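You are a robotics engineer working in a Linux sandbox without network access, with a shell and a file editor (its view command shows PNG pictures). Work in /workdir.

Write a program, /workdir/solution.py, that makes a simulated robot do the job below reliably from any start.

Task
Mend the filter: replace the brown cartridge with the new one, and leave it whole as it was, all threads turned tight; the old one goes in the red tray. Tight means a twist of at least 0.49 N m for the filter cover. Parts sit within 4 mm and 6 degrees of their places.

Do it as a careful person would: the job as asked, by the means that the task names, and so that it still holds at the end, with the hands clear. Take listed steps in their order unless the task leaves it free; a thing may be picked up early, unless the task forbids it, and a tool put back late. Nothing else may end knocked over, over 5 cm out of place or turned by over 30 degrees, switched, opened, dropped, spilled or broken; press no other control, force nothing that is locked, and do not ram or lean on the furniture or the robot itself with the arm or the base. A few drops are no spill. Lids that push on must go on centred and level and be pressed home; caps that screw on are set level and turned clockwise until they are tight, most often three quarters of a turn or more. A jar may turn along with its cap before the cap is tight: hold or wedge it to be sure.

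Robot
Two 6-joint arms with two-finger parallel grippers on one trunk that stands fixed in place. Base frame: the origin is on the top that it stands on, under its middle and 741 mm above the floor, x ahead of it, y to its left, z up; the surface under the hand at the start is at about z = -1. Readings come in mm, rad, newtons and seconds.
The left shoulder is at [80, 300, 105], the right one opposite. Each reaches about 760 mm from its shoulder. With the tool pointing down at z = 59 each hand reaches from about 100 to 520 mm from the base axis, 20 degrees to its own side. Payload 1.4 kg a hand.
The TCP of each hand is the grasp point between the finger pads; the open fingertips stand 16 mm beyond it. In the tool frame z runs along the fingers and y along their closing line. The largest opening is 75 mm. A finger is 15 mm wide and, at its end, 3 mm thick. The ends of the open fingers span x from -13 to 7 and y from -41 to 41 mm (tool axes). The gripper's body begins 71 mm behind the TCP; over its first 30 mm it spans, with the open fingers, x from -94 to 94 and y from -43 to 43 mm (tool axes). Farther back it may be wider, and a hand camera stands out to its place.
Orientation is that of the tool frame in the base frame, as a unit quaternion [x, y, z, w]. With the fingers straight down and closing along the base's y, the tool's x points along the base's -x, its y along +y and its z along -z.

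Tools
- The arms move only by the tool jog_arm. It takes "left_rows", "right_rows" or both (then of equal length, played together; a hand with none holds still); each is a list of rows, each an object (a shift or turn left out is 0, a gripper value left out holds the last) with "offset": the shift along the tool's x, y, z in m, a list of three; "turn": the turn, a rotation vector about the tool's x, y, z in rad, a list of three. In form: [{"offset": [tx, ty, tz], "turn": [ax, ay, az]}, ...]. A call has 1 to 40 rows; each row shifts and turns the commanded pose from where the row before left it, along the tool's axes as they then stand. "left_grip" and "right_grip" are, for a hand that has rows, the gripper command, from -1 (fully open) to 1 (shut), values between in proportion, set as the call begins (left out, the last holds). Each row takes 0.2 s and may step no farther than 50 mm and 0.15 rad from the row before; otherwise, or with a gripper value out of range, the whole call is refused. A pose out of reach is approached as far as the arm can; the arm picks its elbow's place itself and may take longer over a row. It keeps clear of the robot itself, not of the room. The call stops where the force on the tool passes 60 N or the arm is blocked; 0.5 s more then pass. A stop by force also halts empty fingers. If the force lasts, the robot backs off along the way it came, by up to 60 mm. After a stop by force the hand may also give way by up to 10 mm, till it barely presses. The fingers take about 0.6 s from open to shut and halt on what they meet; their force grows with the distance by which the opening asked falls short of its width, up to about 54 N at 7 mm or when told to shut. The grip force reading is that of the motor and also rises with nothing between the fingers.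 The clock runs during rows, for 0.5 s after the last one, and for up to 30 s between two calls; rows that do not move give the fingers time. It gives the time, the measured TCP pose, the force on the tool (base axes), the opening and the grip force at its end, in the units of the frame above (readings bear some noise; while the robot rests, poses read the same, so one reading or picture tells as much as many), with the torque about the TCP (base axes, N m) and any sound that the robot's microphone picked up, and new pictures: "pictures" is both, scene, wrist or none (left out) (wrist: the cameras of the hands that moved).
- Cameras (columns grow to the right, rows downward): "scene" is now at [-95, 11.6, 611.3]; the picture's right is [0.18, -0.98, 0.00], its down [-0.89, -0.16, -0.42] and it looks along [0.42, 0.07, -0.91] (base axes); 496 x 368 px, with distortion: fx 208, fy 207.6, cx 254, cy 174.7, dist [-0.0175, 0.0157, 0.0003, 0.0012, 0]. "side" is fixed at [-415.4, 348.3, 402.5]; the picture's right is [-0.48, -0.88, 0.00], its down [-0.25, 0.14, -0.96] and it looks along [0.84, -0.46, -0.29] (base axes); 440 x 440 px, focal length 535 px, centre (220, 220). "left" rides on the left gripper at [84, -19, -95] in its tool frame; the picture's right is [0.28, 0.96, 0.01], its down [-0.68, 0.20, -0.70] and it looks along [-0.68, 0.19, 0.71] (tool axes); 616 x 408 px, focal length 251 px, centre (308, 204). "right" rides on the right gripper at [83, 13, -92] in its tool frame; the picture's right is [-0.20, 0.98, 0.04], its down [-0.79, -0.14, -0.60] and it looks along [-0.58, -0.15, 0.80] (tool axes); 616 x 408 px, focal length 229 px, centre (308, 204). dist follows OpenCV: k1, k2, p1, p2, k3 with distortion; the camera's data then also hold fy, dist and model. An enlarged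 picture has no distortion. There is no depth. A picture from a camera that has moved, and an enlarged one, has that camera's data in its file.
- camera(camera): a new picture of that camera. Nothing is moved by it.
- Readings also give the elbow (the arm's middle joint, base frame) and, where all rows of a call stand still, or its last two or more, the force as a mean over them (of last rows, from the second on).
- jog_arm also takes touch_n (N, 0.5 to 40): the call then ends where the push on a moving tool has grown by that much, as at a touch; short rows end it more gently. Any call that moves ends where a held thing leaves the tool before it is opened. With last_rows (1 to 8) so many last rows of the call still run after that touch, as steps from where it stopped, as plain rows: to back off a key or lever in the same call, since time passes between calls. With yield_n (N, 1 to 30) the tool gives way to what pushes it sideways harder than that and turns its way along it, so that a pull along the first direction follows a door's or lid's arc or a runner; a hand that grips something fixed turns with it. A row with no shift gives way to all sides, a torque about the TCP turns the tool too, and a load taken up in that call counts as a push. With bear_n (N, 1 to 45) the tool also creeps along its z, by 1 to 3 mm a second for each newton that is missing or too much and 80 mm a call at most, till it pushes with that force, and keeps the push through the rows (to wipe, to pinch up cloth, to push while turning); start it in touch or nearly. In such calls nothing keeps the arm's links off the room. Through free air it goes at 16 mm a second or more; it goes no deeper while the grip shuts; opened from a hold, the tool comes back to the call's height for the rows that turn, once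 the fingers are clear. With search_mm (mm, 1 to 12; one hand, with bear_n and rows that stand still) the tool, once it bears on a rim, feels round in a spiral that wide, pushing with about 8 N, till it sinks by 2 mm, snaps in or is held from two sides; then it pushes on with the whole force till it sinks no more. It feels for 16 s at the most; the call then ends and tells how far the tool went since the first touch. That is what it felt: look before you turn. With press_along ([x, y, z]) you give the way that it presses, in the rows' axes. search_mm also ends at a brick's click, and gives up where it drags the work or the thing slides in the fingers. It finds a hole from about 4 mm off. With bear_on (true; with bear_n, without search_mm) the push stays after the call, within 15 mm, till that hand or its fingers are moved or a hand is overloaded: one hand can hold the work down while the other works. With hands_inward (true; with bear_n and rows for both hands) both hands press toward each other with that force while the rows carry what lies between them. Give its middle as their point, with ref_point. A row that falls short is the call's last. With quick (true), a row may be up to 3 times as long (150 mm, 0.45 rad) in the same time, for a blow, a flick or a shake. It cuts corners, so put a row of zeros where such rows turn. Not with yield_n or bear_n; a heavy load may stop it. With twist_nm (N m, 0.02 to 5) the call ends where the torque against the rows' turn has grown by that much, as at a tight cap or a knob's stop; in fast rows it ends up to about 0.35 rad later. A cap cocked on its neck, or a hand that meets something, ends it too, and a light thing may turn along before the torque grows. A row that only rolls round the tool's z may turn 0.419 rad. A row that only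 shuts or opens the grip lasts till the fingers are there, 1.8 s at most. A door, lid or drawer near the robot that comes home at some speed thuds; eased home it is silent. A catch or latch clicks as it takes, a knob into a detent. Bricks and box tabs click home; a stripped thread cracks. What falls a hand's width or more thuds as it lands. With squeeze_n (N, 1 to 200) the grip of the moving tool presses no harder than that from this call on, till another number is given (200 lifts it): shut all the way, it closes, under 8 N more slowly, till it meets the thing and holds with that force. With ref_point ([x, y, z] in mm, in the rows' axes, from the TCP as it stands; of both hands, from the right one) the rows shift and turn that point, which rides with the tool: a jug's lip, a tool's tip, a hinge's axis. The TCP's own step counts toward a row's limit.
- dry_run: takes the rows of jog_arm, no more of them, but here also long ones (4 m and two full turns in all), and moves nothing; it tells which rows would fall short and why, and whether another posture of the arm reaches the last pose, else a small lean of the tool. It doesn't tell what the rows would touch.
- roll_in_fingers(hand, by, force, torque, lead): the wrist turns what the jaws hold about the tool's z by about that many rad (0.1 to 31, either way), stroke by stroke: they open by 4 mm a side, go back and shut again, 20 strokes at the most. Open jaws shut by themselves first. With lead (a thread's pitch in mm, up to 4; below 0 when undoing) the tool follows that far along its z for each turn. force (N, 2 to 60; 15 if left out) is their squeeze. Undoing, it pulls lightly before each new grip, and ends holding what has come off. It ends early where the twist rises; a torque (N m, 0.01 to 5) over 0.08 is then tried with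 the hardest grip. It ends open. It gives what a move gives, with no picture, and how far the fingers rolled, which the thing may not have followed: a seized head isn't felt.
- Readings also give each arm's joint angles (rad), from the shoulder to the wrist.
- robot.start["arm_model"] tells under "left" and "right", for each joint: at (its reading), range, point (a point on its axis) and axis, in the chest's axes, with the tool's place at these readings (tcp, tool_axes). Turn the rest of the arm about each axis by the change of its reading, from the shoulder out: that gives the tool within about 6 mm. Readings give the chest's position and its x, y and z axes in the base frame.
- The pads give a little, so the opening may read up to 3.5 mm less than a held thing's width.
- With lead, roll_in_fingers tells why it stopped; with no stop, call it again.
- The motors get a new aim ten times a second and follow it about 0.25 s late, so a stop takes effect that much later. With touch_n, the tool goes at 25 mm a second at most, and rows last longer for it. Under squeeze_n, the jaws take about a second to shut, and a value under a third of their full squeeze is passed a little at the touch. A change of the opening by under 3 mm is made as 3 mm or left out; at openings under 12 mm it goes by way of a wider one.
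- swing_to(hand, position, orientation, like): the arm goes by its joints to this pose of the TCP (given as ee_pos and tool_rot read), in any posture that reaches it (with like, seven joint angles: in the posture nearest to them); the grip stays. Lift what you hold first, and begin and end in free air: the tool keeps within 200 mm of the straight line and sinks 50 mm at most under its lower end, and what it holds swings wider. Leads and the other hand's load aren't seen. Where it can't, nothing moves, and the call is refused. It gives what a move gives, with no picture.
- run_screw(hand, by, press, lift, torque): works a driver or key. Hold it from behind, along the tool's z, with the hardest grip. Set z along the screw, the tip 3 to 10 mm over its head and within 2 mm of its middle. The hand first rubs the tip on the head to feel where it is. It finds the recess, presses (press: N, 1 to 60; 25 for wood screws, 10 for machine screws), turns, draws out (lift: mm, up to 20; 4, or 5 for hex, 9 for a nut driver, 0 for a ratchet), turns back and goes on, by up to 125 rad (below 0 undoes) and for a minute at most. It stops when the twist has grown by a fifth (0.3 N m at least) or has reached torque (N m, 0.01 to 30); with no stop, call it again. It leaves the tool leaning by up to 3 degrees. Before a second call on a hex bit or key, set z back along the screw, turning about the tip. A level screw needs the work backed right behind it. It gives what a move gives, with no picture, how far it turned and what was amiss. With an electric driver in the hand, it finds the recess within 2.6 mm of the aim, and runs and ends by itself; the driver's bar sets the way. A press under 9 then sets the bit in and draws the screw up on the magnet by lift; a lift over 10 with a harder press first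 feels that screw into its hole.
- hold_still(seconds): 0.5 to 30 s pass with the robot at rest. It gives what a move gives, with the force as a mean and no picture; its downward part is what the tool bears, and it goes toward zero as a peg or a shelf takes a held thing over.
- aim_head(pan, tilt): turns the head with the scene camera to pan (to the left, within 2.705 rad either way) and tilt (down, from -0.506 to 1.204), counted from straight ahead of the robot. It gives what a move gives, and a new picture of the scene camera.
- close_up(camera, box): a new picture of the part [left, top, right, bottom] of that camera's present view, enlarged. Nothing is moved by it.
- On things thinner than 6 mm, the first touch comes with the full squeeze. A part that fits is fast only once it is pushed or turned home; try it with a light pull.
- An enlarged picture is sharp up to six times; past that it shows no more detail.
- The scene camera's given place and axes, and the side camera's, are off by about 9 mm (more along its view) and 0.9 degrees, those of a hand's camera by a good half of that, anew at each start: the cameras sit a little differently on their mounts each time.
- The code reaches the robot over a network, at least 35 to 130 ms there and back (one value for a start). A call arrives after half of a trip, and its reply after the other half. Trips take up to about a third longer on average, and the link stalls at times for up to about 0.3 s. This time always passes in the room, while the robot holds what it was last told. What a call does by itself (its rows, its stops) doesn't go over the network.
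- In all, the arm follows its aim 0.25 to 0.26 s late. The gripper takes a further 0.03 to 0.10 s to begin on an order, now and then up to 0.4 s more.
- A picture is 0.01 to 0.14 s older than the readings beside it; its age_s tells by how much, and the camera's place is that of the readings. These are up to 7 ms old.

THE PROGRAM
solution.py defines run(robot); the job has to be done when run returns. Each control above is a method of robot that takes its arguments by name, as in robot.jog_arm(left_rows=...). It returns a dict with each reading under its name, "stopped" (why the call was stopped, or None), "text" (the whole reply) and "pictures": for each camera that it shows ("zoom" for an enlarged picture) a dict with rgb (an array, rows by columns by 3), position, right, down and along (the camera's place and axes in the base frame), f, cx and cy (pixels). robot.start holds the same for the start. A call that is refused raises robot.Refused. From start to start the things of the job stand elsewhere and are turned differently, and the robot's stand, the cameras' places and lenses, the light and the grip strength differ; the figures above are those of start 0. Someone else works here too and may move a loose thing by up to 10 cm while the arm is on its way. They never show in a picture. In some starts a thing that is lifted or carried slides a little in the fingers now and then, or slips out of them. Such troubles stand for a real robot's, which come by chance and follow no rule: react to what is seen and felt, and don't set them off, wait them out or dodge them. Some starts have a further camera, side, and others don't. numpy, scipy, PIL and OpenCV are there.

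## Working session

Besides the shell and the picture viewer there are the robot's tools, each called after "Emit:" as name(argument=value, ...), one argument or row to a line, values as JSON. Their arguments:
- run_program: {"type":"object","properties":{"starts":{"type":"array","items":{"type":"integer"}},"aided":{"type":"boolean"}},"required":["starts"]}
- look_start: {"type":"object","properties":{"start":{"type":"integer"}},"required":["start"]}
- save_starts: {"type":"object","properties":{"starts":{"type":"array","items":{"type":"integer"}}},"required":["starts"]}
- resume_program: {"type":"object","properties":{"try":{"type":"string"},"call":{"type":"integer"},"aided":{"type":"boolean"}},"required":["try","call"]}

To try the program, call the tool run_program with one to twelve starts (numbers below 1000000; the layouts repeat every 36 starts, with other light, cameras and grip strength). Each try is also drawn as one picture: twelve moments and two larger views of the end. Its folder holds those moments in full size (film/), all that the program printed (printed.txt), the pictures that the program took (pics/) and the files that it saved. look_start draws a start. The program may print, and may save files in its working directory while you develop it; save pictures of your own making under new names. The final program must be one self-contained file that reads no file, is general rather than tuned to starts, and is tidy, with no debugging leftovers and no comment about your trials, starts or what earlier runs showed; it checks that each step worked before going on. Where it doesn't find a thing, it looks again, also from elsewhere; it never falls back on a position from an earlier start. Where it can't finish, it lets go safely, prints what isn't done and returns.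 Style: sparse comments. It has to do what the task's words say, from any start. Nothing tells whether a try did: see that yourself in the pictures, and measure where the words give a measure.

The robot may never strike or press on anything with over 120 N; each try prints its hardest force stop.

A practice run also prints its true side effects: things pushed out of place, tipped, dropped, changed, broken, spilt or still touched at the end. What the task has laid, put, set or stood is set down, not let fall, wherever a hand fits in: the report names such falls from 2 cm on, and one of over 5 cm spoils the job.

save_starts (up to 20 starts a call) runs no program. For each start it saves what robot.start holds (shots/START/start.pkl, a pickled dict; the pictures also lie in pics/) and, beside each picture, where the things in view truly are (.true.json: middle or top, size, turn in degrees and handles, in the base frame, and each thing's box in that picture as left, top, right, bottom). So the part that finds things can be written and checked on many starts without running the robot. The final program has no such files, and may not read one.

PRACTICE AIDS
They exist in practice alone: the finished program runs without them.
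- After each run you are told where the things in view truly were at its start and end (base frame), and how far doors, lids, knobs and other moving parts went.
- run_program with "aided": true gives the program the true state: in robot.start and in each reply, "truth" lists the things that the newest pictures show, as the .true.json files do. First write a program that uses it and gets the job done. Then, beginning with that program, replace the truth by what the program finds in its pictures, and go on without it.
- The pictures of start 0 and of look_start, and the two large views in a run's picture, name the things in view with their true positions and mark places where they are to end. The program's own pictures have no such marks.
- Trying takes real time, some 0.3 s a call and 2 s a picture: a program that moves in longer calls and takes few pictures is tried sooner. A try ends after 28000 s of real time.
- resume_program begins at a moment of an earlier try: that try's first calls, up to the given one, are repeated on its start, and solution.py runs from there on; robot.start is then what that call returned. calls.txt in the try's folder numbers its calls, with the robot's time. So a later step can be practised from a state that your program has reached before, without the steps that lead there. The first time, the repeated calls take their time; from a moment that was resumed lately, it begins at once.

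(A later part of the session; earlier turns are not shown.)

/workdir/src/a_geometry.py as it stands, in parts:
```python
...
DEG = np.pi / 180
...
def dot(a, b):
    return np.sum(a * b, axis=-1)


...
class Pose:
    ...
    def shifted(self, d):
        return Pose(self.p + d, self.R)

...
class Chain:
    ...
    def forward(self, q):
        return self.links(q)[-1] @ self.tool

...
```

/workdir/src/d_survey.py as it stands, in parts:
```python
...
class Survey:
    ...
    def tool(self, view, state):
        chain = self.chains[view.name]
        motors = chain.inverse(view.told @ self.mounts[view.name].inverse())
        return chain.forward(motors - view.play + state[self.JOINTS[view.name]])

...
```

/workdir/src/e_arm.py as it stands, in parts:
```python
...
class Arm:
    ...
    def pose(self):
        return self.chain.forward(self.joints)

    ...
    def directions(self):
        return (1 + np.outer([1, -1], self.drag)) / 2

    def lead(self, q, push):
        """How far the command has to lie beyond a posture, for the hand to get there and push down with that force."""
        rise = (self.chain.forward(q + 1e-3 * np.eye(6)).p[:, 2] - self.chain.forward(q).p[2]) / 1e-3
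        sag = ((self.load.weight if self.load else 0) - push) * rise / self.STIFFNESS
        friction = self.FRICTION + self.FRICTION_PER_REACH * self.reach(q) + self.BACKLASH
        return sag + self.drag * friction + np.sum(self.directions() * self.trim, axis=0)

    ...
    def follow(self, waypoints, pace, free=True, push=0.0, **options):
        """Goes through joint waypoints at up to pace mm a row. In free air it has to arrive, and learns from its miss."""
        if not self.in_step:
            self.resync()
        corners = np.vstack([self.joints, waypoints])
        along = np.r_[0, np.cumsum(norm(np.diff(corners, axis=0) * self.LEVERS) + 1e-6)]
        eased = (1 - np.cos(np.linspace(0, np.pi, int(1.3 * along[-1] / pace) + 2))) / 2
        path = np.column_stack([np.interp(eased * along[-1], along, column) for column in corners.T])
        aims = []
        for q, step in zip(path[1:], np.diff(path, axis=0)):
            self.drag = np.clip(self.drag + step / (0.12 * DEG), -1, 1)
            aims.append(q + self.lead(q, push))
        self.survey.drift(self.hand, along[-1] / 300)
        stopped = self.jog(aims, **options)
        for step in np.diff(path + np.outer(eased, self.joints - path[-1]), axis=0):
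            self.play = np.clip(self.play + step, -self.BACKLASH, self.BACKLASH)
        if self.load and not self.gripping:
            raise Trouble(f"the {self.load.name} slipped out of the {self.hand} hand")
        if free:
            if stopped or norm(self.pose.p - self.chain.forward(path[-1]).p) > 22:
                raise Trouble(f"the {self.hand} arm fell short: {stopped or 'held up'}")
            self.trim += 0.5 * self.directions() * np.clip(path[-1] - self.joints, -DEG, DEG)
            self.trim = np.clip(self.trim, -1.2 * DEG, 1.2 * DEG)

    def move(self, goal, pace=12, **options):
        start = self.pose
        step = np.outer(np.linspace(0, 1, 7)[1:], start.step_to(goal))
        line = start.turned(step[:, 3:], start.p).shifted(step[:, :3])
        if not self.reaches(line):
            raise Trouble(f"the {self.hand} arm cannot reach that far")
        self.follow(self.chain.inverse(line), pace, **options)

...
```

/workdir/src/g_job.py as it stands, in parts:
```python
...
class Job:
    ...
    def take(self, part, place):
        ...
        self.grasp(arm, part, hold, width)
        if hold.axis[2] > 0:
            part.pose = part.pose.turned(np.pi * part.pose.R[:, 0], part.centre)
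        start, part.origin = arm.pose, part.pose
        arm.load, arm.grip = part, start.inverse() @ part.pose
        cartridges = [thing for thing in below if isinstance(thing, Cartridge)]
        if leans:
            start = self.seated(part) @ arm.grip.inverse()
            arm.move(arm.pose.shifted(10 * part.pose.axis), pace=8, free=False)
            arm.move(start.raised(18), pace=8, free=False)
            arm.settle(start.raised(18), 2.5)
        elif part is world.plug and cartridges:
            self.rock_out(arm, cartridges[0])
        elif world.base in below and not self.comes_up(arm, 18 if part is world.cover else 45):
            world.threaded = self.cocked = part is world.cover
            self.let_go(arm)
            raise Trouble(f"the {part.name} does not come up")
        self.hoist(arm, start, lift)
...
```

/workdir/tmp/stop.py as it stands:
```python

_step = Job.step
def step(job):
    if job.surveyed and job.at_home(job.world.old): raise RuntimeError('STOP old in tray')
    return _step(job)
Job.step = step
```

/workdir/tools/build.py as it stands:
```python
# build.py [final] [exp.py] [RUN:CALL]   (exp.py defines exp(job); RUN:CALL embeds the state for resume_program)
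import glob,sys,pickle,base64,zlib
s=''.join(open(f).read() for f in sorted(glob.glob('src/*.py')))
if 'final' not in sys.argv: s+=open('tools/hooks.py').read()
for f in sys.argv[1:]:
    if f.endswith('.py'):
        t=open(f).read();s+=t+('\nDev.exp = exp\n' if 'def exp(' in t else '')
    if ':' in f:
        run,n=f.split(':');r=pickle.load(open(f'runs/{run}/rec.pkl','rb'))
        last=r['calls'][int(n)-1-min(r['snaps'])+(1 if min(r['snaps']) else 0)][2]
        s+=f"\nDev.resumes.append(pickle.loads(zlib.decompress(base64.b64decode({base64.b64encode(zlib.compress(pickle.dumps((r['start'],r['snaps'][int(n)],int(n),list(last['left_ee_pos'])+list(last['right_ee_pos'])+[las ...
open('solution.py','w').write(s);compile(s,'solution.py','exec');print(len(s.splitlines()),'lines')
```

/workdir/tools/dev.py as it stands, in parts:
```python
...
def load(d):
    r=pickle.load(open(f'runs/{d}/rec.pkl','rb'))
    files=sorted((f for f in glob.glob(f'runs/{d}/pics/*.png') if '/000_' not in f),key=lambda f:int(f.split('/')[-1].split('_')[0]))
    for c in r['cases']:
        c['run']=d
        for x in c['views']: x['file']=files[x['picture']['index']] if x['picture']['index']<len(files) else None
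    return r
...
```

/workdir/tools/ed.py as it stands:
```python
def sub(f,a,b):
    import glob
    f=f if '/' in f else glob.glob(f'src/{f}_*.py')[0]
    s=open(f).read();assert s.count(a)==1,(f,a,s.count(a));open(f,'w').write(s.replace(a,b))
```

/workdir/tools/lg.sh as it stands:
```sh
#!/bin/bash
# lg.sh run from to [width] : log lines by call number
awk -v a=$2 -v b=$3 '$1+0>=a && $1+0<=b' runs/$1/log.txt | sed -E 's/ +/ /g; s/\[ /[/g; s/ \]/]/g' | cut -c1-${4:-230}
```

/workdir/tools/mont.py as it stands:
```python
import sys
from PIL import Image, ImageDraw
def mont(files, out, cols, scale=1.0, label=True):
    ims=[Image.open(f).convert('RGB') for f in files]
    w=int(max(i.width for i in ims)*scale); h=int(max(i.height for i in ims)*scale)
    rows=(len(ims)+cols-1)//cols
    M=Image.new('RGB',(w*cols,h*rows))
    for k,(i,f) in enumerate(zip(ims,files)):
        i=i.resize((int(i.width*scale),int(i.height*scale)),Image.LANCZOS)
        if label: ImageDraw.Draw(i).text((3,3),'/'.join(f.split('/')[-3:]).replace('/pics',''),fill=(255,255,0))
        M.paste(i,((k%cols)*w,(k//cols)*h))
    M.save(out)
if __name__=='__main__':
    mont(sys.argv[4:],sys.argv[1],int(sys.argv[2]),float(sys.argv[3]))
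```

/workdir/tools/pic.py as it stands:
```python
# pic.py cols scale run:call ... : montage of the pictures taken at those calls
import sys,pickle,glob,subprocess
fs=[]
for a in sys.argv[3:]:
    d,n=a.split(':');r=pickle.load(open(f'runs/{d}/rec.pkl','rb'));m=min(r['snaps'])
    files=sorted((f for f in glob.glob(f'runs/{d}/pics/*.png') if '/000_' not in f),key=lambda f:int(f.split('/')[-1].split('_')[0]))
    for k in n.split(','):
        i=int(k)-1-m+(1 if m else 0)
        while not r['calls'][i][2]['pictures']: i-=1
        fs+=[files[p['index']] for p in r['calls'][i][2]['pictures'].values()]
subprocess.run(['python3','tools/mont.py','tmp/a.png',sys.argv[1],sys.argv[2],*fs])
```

```bash
cd /workdir && python3 - <<'EOF'
exec(open('tools/ed.py').read())
sub('g','''            arm.move(arm.pose.shifted(10 * part.pose.axis), pace=8, free=False)
''','')
sub('e','''    def lead(self, q, push):
        """How far the command has to lie beyond a posture, for the hand to get there and push down with that force."""
        rise = (self.chain.forward(q + 1e-3 * np.eye(6)).p[:, 2] - self.chain.forward(q).p[2]) / 1e-3
        sag = ((self.load.weight if self.load else 0) - push) * rise / self.STIFFNESS
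''','''    def give(self, q):
        """How far each joint gives under a newton that lifts the tool."""
        return (self.chain.forward(q + 1e-3 * np.eye(6)).p[:, 2] - self.chain.forward(q).p[2]) / 1e-3 / self.STIFFNESS

    def learn(self, miss):
        if self.load:
            give = self.give(self.joints)
            extra = np.clip(dot(miss, give) / dot(give, give), -self.load.weight, 5 - self.load.weight)
            self.load.weight, miss = self.load.weight + 0.5 * extra, miss - extra * give
        self.trim = np.clip(self.trim + 0.5 * self.directions() * np.clip(miss, -DEG, DEG), -1.2 * DEG, 1.2 * DEG)

    def lead(self, q, push):
        """How far the command has to lie beyond a posture, for the hand to get there and push down with that force."""
        sag = ((self.load.weight if self.load else 0) - push) * self.give(q)
''')
sub('e','''            self.trim += 0.5 * self.directions() * np.clip(path[-1] - self.joints, -DEG, DEG)
            self.trim = np.clip(self.trim, -1.2 * DEG, 1.2 * DEG)
''','''            self.learn(np.clip(path[-1] - self.joints, -2 * DEG, 2 * DEG))
''')
EOF
python3 tools/build.py tmp/stop.py 024_start108:193; grep -n "TROUBLE\|MOVED\|INJECT\|TEXT" runs/024_start{121,112,111,127,83}/log.txt | cut -c6-190 | head -40;  tools/lg.sh 024_start121 1 60 185 | head -50
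```

```text
1905 lines
024_start121/log.txt:95:  97  124   TROUBLE the red tray is nowhere to be seen
024_start121/log.txt:188: 191  231   TROUBLE the red tray is nowhere to be seen
024_start121/log.txt:298: 295  367    TROUBLE the right hand's camera does not make out the filter
024_start121/log.txt:739: 656  926   INJECT cover
024_start121/log.txt:744: 660  939   TROUBLE INJECTED drop of the cover
024_start121/log.txt:838: 742 1038    !! MOVED brown cartridge [240 231 62] -> [244 232 61] tilt 0
024_start121/log.txt:1013: 899 1244   TEXT ['stopped in row 16 (left hand): the torque grew by the amount asked; the commanded pose is now the measured one']
024_start121/log.txt:1108: 991 1466   TEXT ['stopped in row 13 (left hand): the torque grew by the amount asked; the commanded pose is now the measured one']
024_start112/log.txt:319: 264  469   INJECT old cartridge
024_start112/log.txt:322: 267  479   !! MOVED brown cartridge [325 -292 60] -> [330 -290 58] tilt 0
024_start112/log.txt:325: 268  481   TROUBLE INJECTED drop of the old cartridge
024_start112/log.txt:435: 361  582    TROUBLE the new cartridge does not go down into its place
024_start112/log.txt:486: 399  624    TROUBLE the new cartridge does not go down into its place
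024_start112/log.txt:513: 425  648    TROUBLE the new cartridge is not where it was
024_start112/log.txt:702: 599  888   TEXT ['stopped in row 19 (right hand): the torque grew by the amount asked; the commanded pose is now the measured one']
024_start112/log.txt:757: 651  998   TEXT ['stopped in row 17 (right hand): the torque grew by the amount asked; the commanded pose is now the measured one']
024_start112/log.txt:802: 693 1086   TEXT ['stopped in row 9 (left hand): the torque grew by the amount asked; the commanded pose is now the measured one']
024_start111/log.txt:360: 300  518   INJECT new cartridge
024_start111/log.txt:365: 305  535   TROUBLE INJECTED drop of the new cartridge
024_start111/log.txt:640: 558  968   TEXT ['stopped in row 14 (left hand): the torque grew by the amount asked; the commanded pose is now the measured one']
024_start127/log.txt:381: 320  542   INJECT new cartridge
024_start127/log.txt:384: 322  550   TROUBLE the left arm cannot reach that far
024_start127/log.txt:667: 586  976   TEXT ['stopped in row 15 (right hand): the torque grew by the amount asked; the commanded pose is now the measured one']
024_start83/log.txt:372: 308  514   INJECT new cartridge
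024_start83/log.txt:373: 308  514   TROUBLE the right arm cannot reach that far
024_start83/log.txt:643: 554  905   TEXT ['stopped in row 23 (right hand): the torque grew by the amount asked; the commanded pose is now the measured one']
024_start83/log.txt:685: 593  984   TEXT ['stopped in row 25 (right hand): the torque grew by the amount asked; the commanded pose is now the measured one']
024_start83/log.txt:728: 633 1063   TEXT ['stopped in row 19 (right hand): the torque grew by the amount asked; the commanded pose is now the measured one']
024_start83/log.txt:749: 651 1096   TEXT ['stopped in row 16 (left hand): the torque grew by the amount asked; the commanded pose is now the measured one']
 3 5 follow> l[395 292 145] az1 ln15 e[-0.5 0.1 -2.7]0.7 F[5 0 3] Tz-0.01 w75 
 5 8 follow> r[399 -290 157] az-0 ln14 e[-0.2 1.0 -3.8]0.7 F[6 -0 3] Tz0.14 w75 
 7 8 register_whole> scene False q0.60 L1038.0 (3s cpu)
 9 8 match> leaflet scene NO q0.53 L650 d[2.3 -0.9 0.2][0.5 0.2 0.3] at[594.8 -93.4 133.7] y-10 t0.5 T[614 -85 127] y-100 t0 
 10 8 match> leaflet scene NO q0.48 L500 d[1.5 -2.8 -0.0][0.1 0.0 -0.9] at[39.0 364.7 133.5] y-6 t0.1 T[614 -85 127] y-100 t0 
 11 8 match> leaflet scene NO q0.47 L692 d[0.4 -2.6 0.0][-0.2 -0.1 -0.9] at[22.9 214.9 133.5] y-6 t0.2 T[614 -85 127] y-100 t0 
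 12 8 match> leaflet scene NO q0.47 L438 d[1.8 -3.0 -0.1][0.1 -0.1 -0.9] at[44.3 419.5 133.4] y-6 t0.1 T[614 -85 127] y-100 t0 
 12 8 find> leaflet NOT FOUND () T[614 -85 127] y-100 t0 (7s cpu)
 14 8 match> red tray scene NO q0.25 L168 d[-1.7 1.6 -0.1][-0.0 0.0 1.5] at[235.8 224.1 17.4] y62 t0.0 T[244 232 12] y-122 t0 
 15 8 match> red tray scene NO q0.16 L106 d[5.4 -7.0 0.0][-0.0 0.0 0.6] at[212.9 235.5 17.5] y61 t0.0 T[244 232 12] y-122 t0 
 16 8 match> red tray scene NO q0.13 L86 d[-0.2 -4.0 -0.1][0.0 0.0 1.5] at[257.3 243.5 17.4] y52 t0.0 T[244 232 12] y-122 t0 
 17 8 match> red tray scene NO q0.10 L70 d[2.6 1.3 0.1][0.0 -0.0 -2.1] at[200.1 158.8 17.6] y58 t0.0 T[244 232 12] y-122 t0 
 17 8 find> red tray NOT FOUND () T[244 232 12] y-122 t0 
 19 8 match> new cartridge scene NO q0.42 L220 d[2.5 -1.1 -0.0][-0.0 -0.3 -0.0] at[220.0 -68.6 62.5] y-0 t0.3 T[226 -68 57] y-49 t0 
 20 8 match> new cartridge scene NO q0.41 L216 d[-21.2 4.9 -0.5][-0.1 0.2 -0.0] at[221.3 -67.6 62.0] y-0 t0.2 T[226 -68 57] y-49 t0 
 21 8 match> new cartridge scene NO q0.28 L130 d[4.8 5.5 0.2][-0.3 0.1 0.0] at[527.3 -117.0 62.7] y0 t0.3 T[226 -68 57] y-49 t0 
 22 8 match> new cartridge scene NO q0.22 L108 d[12.9 -0.7 0.6][0.1 0.0 -0.0] at[500.4 -243.2 63.1] y-0 t0.1 T[226 -68 57] y-49 t0 
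 23 8 match> new cartridge scene NO q0.36 L190 d[3.2 -2.5 0.5][-0.0 -1.1 -1.2] at[598.2 100.0 28.0] y-2 t88.9 T[226 -68 57] y-49 t0 
 24 8 match> new cartridge scene NO q0.49 L212 d[-0.8 -2.2 0.1][-5.1 1.8 -1.4] at[556.0 -350.2 27.6] y-110 t95.4 T[226 -68 57] y-49 t0 
 25 8 match> new cartridge scene NO q0.47 L190 d[0.9 0.7 0.2][-0.6 -2.9 -0.2] at[552.3 -123.8 27.7] y-12 t93.0 T[226 -68 57] y-49 t0 
 26 8 match> new cartridge scene NO q0.34 L144 d[2.3 -2.9 0.2][-0.0 -0.2 -0.3] at[258.7 -77.4 27.7] y-13 t90.2 T[226 -68 57] y-49 t0 
 26 8 find> new cartridge NOT FOUND () T[226 -68 57] y-49 t0 (3s cpu)
 27 31 follow> l[300 299 301] az-1 ln55 e[0.2 -1.5 0.8]0.6 F[0 -1 3] Tz0.04 w75 
 28 34 follow> r[300 -300 300] az0 ln55 e[-0.3 0.2 -0.1]0.4 F[2 2 4] Tz-0.1 w75 
 30 34 match> leaflet scene NO q0.48 L654 d[-6.9 -5.3 -0.3][0.3 0.3 0.1] at[595.6 -92.8 133.2] y-10 t0.4 T[614 -85 127] y-100 t0 
 31 34 match> leaflet scene NO q0.54 L704 d[0.7 -2.6 0.0][-0.2 -0.0 -0.9] at[23.2 214.9 133.5] y-6 t0.2 T[614 -85 127] y-100 t0 
 32 34 match> leaflet scene NO q0.44 L508 d[1.1 -1.7 -0.1][0.1 -0.2 -0.9] at[28.6 270.8 133.4] y-6 t0.2 T[614 -85 127] y-100 t0 
 33 34 match> leaflet scene NO q0.29 L394 d[1.3 -0.1 0.1][-0.0 -0.0 -0.1] at[578.8 -182.6 133.6] y-10 t0.0 T[614 -85 127] y-100 t0 
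 33 34 find> leaflet NOT FOUND () T[614 -85 127] y-100 t0 (6s cpu)
 36 43 match> leaflet scene NO q0.47 L650 d[0.0 6.3 -0.0][-0.2 0.2 -0.4] at[597.5 -81.2 133.5] y-10 t0.3 T[614 -85 127] y-100 t0 
 37 43 match> leaflet scene NO q0.33 L420 d[-1.0 -1.9 -0.0][0.0 0.0 -0.2] at[581.5 -169.4 133.5] y-10 t0.0 T[614 -85 127] y-100 t0 
 38 43 match> leaflet scene NO q0.30 L340 d[1.4 -0.4 0.2][-0.1 0.1 -0.7] at[553.9 -317.9 133.7] y-11 t0.2 T[614 -85 127] y-100 t0 
 39 43 match> leaflet scene NO q0.36 L528 d[-9.7 -0.6 -0.0][0.2 0.1 0.7] at[632.8 -93.1 133.5] y-9 t0.2 T[614 -85 127] y-100 t0 
 39 43 find> leaflet NOT FOUND () T[614 -85 127] y-100 t0 (6s cpu)
 42 51 match> leaflet scene NO q0.46 L632 d[-0.0 1.0 -0.0][-0.4 0.4 -0.3] at[597.5 -76.5 133.5] y-10 t0.6 T[614 -85 127] y-100 t0 
 43 51 match> leaflet scene NO q0.49 L578 d[3.0 1.4 0.0][-0.0 -0.0 -0.9] at[25.5 243.9 133.5] y-6 t0.1 T[614 -85 127] y-100 t0 
 44 51 match> leaflet scene NO q0.43 L562 d[0.7 14.9 -0.0][0.2 0.0 -1.0] at[18.2 172.4 133.5] y-6 t0.2 T[614 -85 127] y-100 t0 
 45 51 match> leaflet scene NO q0.31 L346 d[-0.8 3.1 -0.0][0.0 -0.0 0.1] at[576.7 -194.4 133.5] y-10 t0.0 T[614 -85 127] y-100 t0 
 45 51 find> leaflet NOT FOUND () T[614 -85 127] y-100 t0 (6s cpu)
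 47 60 follow> l[359 301 257] az0 ln42 e[-1.1 0.6 -3.2]0.5 F[-3 -0 -4] Tz-0.04 w75 
 48 60 match> leaflet left NO q0.43 L266 d[0.3 0.8 -0.0][-0.1 0.0 0.4] at[717.8 -126.7 133.5] y-5 t0.1 T[614 -85 127] y-100 t0 
 48 60 match> leaflet left NO q0.07 L72 d[-0.7 2.0 -0.0][0.1 0.0 -0.4] at[686.8 234.5 133.5] y20 t0.1 T[614 -85 127] y-100 t0 
 48 60 match> leaflet left NO q0.14 L134 d[1.2 0.2 0.1][-0.0 -0.1 0.1] at[718.7 42.7 133.6] y40 t0.1 T[614 -85 127] y-100 t0 
 48 60 match> leaflet left NO q0.08 L72 d[-0.9 1.8 0.0][0.0 -0.0 0.3] at[651.6 234.3 133.5] y5 t0.0 T[614 -85 127] y-100 t0 
 48 60 find> leaflet NOT FOUND ('left',) T[614 -85 127] y-100 t0 (6s cpu)
 50 60 match> leaflet scene NO q0.48 L658 d[-6.9 -5.4 -0.3][0.3 0.3 0.1] at[595.6 -92.9 133.2] y-10 t0.5 T[614 -85 127] y-100 t0 
 51 60 match> leaflet scene NO q0.53 L684 d[0.7 -2.7 -0.0][-0.2 -0.0 -0.9] at[23.2 214.8 133.5] y-6 t0.2 T[614 -85 127] y-100 t0 
 52 60 match> leaflet scene NO q0.48 L520 d[0.5 -3.4 -0.0][0.0 0.1 -0.9] at[38.0 354.1 133.5] y-6 t0.1 T[614 -85 127] y-100 t0 
 53 60 match> leaflet scene NO q0.47 L582 d[0.6 -0.5 0.0][0.0 -0.1 -0.9] at[28.1 262.0 133.5] y-6 t0.1 T[614 -85 127] y-100 t0 
 53 60 find> leaflet NOT FOUND ('scene',) T[614 -85 127] y-100 t0 (6s cpu)
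```

Emit:
resume_program(
  try="024_start108",
  call=193,
  aided=true,
)

```text
start 108: the program ran to its end; ended at 538 s after 130 calls; force stops 0; side effects: none; picture: runs/029_start108/film.png
truly, at the start (base frame, mm): cartridge middle [465.0, -268.0, 61.0], turned -81.0 degrees; yellow guide plug middle [306.0, -27.0, 147.0], turned -58.0 degrees; filter cover middle [306.0, -27.0, 110.0], turned -58.0 degrees; brown cartridge middle [306.0, -27.0, 81.0], turned -58.0 degrees; scrap top [215.0, 205.0, 3.0], turned -73.0 degrees; red tray middle [215.0, 205.0, 16.0], turned -73.0 degrees; leaflet middle [542.0, -39.0, 132.0], turned -64.0 degrees
truly, at the end (base frame, mm): cartridge middle [465.0, -268.0, 61.0], turned -81.0 degrees; yellow guide plug middle [356.0, -216.0, 12.0], turned -104.0 degrees; filter cover middle [384.0, 339.0, 80.0], turned -165.0 degrees; brown cartridge middle [217.0, 207.0, 65.0], turned 0.0 degrees; red tray middle [215.0, 205.0, 16.0], turned -73.0 degrees; leaflet middle [542.0, -39.0, 132.0], turned -64.0 degrees
CRASH RuntimeError: STOP old in tray
```

```bash
cd /workdir && tools/lg.sh 029_start108 212 242 150 | grep "follow\|MOVED" | head -24; python3 - <<'EOF'
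exec(open('tools/dev.py').read())
r=load('024_start121');print(r['snaps'][10]['world']['greys'],r['snaps'][10]['survey']['state'][1][:4]);print([ (t['name'],t.get('centre')) for t in r['start']['truth']])
for d in sorted(glob.glob('runs/02[34]*')): print(d,load(d[5:])['snaps'][10]['world']['greys'][1]['scene'],end=';')
EOF
python3 tools/pic.py 3 0.8 024_start121:6,7,14,19,29,30; tools/lg.sh 024_start121 190 330 170 | grep -v "NO q\|NOT FOUND" | head -30
```

```text
 213 408 !! MOVED yellow guide plug [301 41 146] -> [302 -16 151] tilt 9
 213 408 !! MOVED brown cartridge [303 4 88] -> [303 -22 83] tilt 4
 214 412 !! MOVED yellow guide plug [302 -16 151] -> [305 -24 150] tilt 5
 214 412 !! MOVED brown cartridge [303 -22 83] -> [304 -26 81] tilt 0
 214 412 follow> l[303 -19 208] az-50 ln59 e[-2.5 3.4 -7.4]1.7 F[-2 6 -8] Tz-0.06 w16 B[306 -23 131] T[300 -21 128] y130 t2 
 215 413 follow> l[303 -20 209] az-50 ln59 e[-2.6 2.4 -6.6]1.6 F[-2 5 -8] Tz-0.12 w16 B[307 -24 131] T[300 -21 129] y130 t2 
 216 414 follow> l[303 -21 210] az-50 ln59 e[-2.6 2.2 -5.3]1.4 F[-0 1 -7] Tz-0.08 w16 B[306 -25 133] T[300 -22 130] y130 t2 
 217 415 follow> l[304 -20 211] az-50 ln59 e[-1.5 2.5 -4.6]1.2 F[-0 -1 -5] Tz-0.01 w16 B[308 -25 133] T[301 -22 131] y130 t2 
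 218 416 follow> l[305 -22 213] az-50 ln60 e[-0.6 1.3 -2.7]0.7 F[0 -1 -5] Tz-0.01 w16 B[309 -26 135] T[303 -24 133] y130 t1 
 219 418 follow> l[305 -21 235] az-50 ln60 e[-0.3 1.8 -4.2]0.4 F[-4 4 -8] Tz0.02 w16 B[310 -26 157] T[303 -24 155] y130 t1 
 220 420 follow> l[305 -22 267] az-50 ln61 e[0.1 0.8 1.5]0.1 F[-2 3 -8] Tz-0.06 w16 B[311 -28 189] T[304 -26 187] y130 t1 
 221 422 follow> l[305 -22 292] az-50 ln60 e[-0.8 1.1 0.5]0.3 F[-2 5 -10] Tz-0.03 w16 B[309 -28 215] T[302 -27 212] y130 t0 
 222 424 follow> l[305 -24 319] az-50 ln60 e[0.0 -1.0 1.1]0.2 F[-2 4 -9] Tz0.02 w16 B[310 -29 241] T[303 -29 239] y130 t1 
 223 427 follow> l[305 -23 345] az-50 ln61 e[-0.8 -0.1 0.4]0.4 F[-3 3 -11] Tz-0.01 w16 B[310 -29 267] T[302 -29 265] y130 t1 
 225 433 follow> l[382 339 187] az15 ln60 e[0.4 0.8 -1.8]0.7 F[4 -2 -1] Tz-0.08 w16 B[390 341 110] T[381 343 110] y-165 t1 
 227 435 follow> l[382 339 175] az16 ln59 e[0.1 1.2 -2.2]0.7 F[4 1 0] Tz-0.09 w16 B[389 341 97] T[380 342 98] y-165 t1 
 228 436 follow> l[382 338 176] az15 ln60 e[0.3 0.2 -1.3]0.2 F[4 1 -1] Tz0.04 w16 B[390 340 98] T[381 341 99] y-165 t1 
 229 437 follow> l[382 336 170] az15 ln60 e[0.0 -1.4 0.4]0.4 F[4 0 -1] Tz0.08 w16 B[390 338 92] T[380 339 93] y-165 t1 
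 230 439 follow> l[383 337 158] az15 ln61 e[1.4 -1.0 1.8]0.7 F[1 -1 1] Tz-0.03 w16 B[392 339 80] T[382 339 81] y-165 t1 
 231 440 follow> l[384 337 157] az15 ln61 e[1.8 -0.8 4.7]0.7 F[-2 -2 0] Tz-0.01 w16 B[393 339 80] T[383 340 81] y-165 t1 
 235 444 follow> l[384 336 161] az15 ln61 e[0.6 0.0 1.0]0.3 F[-0 1 -3] Tz0.01 w26 
 237 448 follow> l[346 326 209] az14 ln61 e[0.2 -0.6 1.6]0.6 F[2 3 -4] Tz-0.12 w48 
 239 450 follow> l[301 302 302] az0 ln55 e[1.1 2.1 1.5]0.5 F[-1 -1 -4] Tz0.09 w48 
('', {'left': array([105.89, 115.03,  93.94], dtype=float32), 'right': array([97.05, 92.54, 83.93], dtype=float32), 'scene': array([116.99, 112.18,  95.25], dtype=float32)}) [324.52 -58.51   0.     1.57]
[('cartridge', [226.0, -68.0, 57.0]), ('yellow guide plug', [322.0, -57.0, 143.0]), ('filter cover', [322.0, -57.0, 106.0]), ('brown cartridge', [322.0, -57.0, 77.0]), ('scrap', None), ('red tray', [244.0, 232.0, 12.0]), ('leaflet', [614.0, -85.0, 127.0])]
runs/023_start47 [138.55 143.42 120.75];runs/023_start73 [115.79 109.44 107.44];runs/023_start74 [150.87 152.47 149.93];runs/023_start76 [150.53 141.34 129.65];runs/023_start77 [107.86 110.56 109.72];runs/023_start79 [128.85 131.94 119.04];runs/023_start80 [120.54 113.16 103.4 ];runs/023_start82 [108.72 110.25  96.55];runs/023_start83 [114.17 105.29 100.4 ];runs/023_start88 [159.46 146.25 134.51];runs/023_start89 [158.11 149.65 139.74];runs/023_start90 [181.4  178.85 164.88];runs/024_start108 [167.82 150.72 132.83];runs/024_start110 [117.3  116.15 106.91];runs/024_start111 [141.75 138.4  121.22];runs/024_start112 [122.63 118.22 116.29];runs/024_start113 [135.83 140.11 134.65];runs/024_start114 [135.45 131.3  114.92];runs/024_start117 [157.13 159.94 160.22];runs/024_start120 [143.72 144.11 145.57];runs/024_start121 [116.99 112.18  95.25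];runs/024_start123 [111.11 114.32 107.93];runs/024_start127 [144.52 138.09 133.2 ];runs/024_start83 [114.17 105.29 100.4 ]; 191 231 follow> r[300 -300 298] az-0 ln55 e[-0.0 -0.2 -1.7]1.1 F[-1 -2 3] Tz-0.12 w75 
 191 231 TROUBLE the red tray is nowhere to be seen
 191 231 withdraw left
 192 232 withdraw right
 193 233 take_stock 
 235 276 follow> l[361 296 260] az-1 ln42 e[0.8 -4.0 -0.3]1.6 F[-4 0 -5] Tz-0.05 w75 
 242 291 follow> l[307 128 261] az-35 ln42 e[0.9 0.5 0.8]0.3 F[-1 2 -4] Tz-0.07 w75 
 243 291 match> leaflet left ok q0.64 L332 d[-4.6 -1.5 0.1][0.1 -0.1 -0.1] at[212.9 -79.0 133.6] y15 t0.2 T[614 -85 127] y-100 t0 
 243 291 route> 2 legs, least gap 10 
 244 300 follow> l[301 301 300] az1 ln55 e[0.6 1.2 0.5]1.3 F[1 -2 3] Tz0.04 w75 
 246 300 match> red tray scene ok q0.66 L306 d[0.1 -3.6 -0.1][0.1 0.2 -2.3] at[237.6 218.9 17.4] y58 t0.2 T[244 232 12] y-122 t0 
 277 322 follow> l[360 301 261] az1 ln42 e[0.4 1.2 1.1]0.8 F[-3 -1 -6] Tz0.09 w75 
 278 322 match> new cartridge left ok q0.86 L314 d[-3.2 -0.0 -1.0][-6.7 2.5 -2.8] at[668.6 16.9 26.5] y-112 t97.2 T[226 -68 57] y-49 t0 
 279 327 follow> l[299 298 302] az-1 ln55 e[-0.9 -2.0 2.3]0.8 F[0 1 2] Tz-0.02 w75 
 279 327 calibrate left
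 281 332 follow> l[355 151 149] az-99 ln44 e[-0.5 2.0 -1.4]0.9 F[-6 -0 -3] Tz0.04 w75 
 282 332 register_whole> left True q0.81 L1356.0 
 282 332 match> filter left ok q0.81 L528 d[-0.6 -0.7 -0.2][-0.3 0.5 -0.1] at[326.0 -55.2 21.6] y83 t0.6 
 282 332 match> cover left ok q0.91 L696 d[0.1 0.8 0.5][-0.4 0.2 6.2] at[327.3 -53.4 111.3] y81 t0.4 T[322 -57 106] y-96 t0 
 283 340 follow> l[132 27 207] az-24 ln25 e[-1.6 -0.9 -2.4]1.0 F[1 0 1] Tz-0.04 w75 
 284 340 register_whole> left False q0.00 L0.0 
 285 347 follow> l[357 156 149] az-97 ln35 e[1.3 1.4 -0.4]0.5 F[1 -2 3] Tz0.04 w75 
 286 347 register_whole> left True q0.78 L1124.0 
 286 347 match> filter left ok q0.76 L510 d[-1.2 -0.2 -0.6][0.0 0.3 0.1] at[328.3 -54.1 20.7] y83 t0.3 
 286 347 match> cover left ok q0.93 L400 d[0.0 0.4 -0.0][-0.1 0.2 0.0] at[331.7 -53.6 111.4] y81 t0.2 T[322 -57 106] y-96 t0 
 287 352 follow> l[299 299 300] az-0 ln55 e[-0.7 -1.3 -0.5]0.6 F[1 -1 3] Tz-0.07 w75 
 287 352 calibrate right
 289 358 follow> r[145 -149 178] az28 ln35 e[0.2 0.4 -1.3]0.7 F[2 -1 2] Tz0.08 w75 
 290 358 register_whole> right False q0.00 L0.0 
 291 360 follow> r[146 -150 179] az27 ln25 e[1.3 -0.7 -0.5]0.3 F[-2 -1 -5] Tz-0.08 w75 
```

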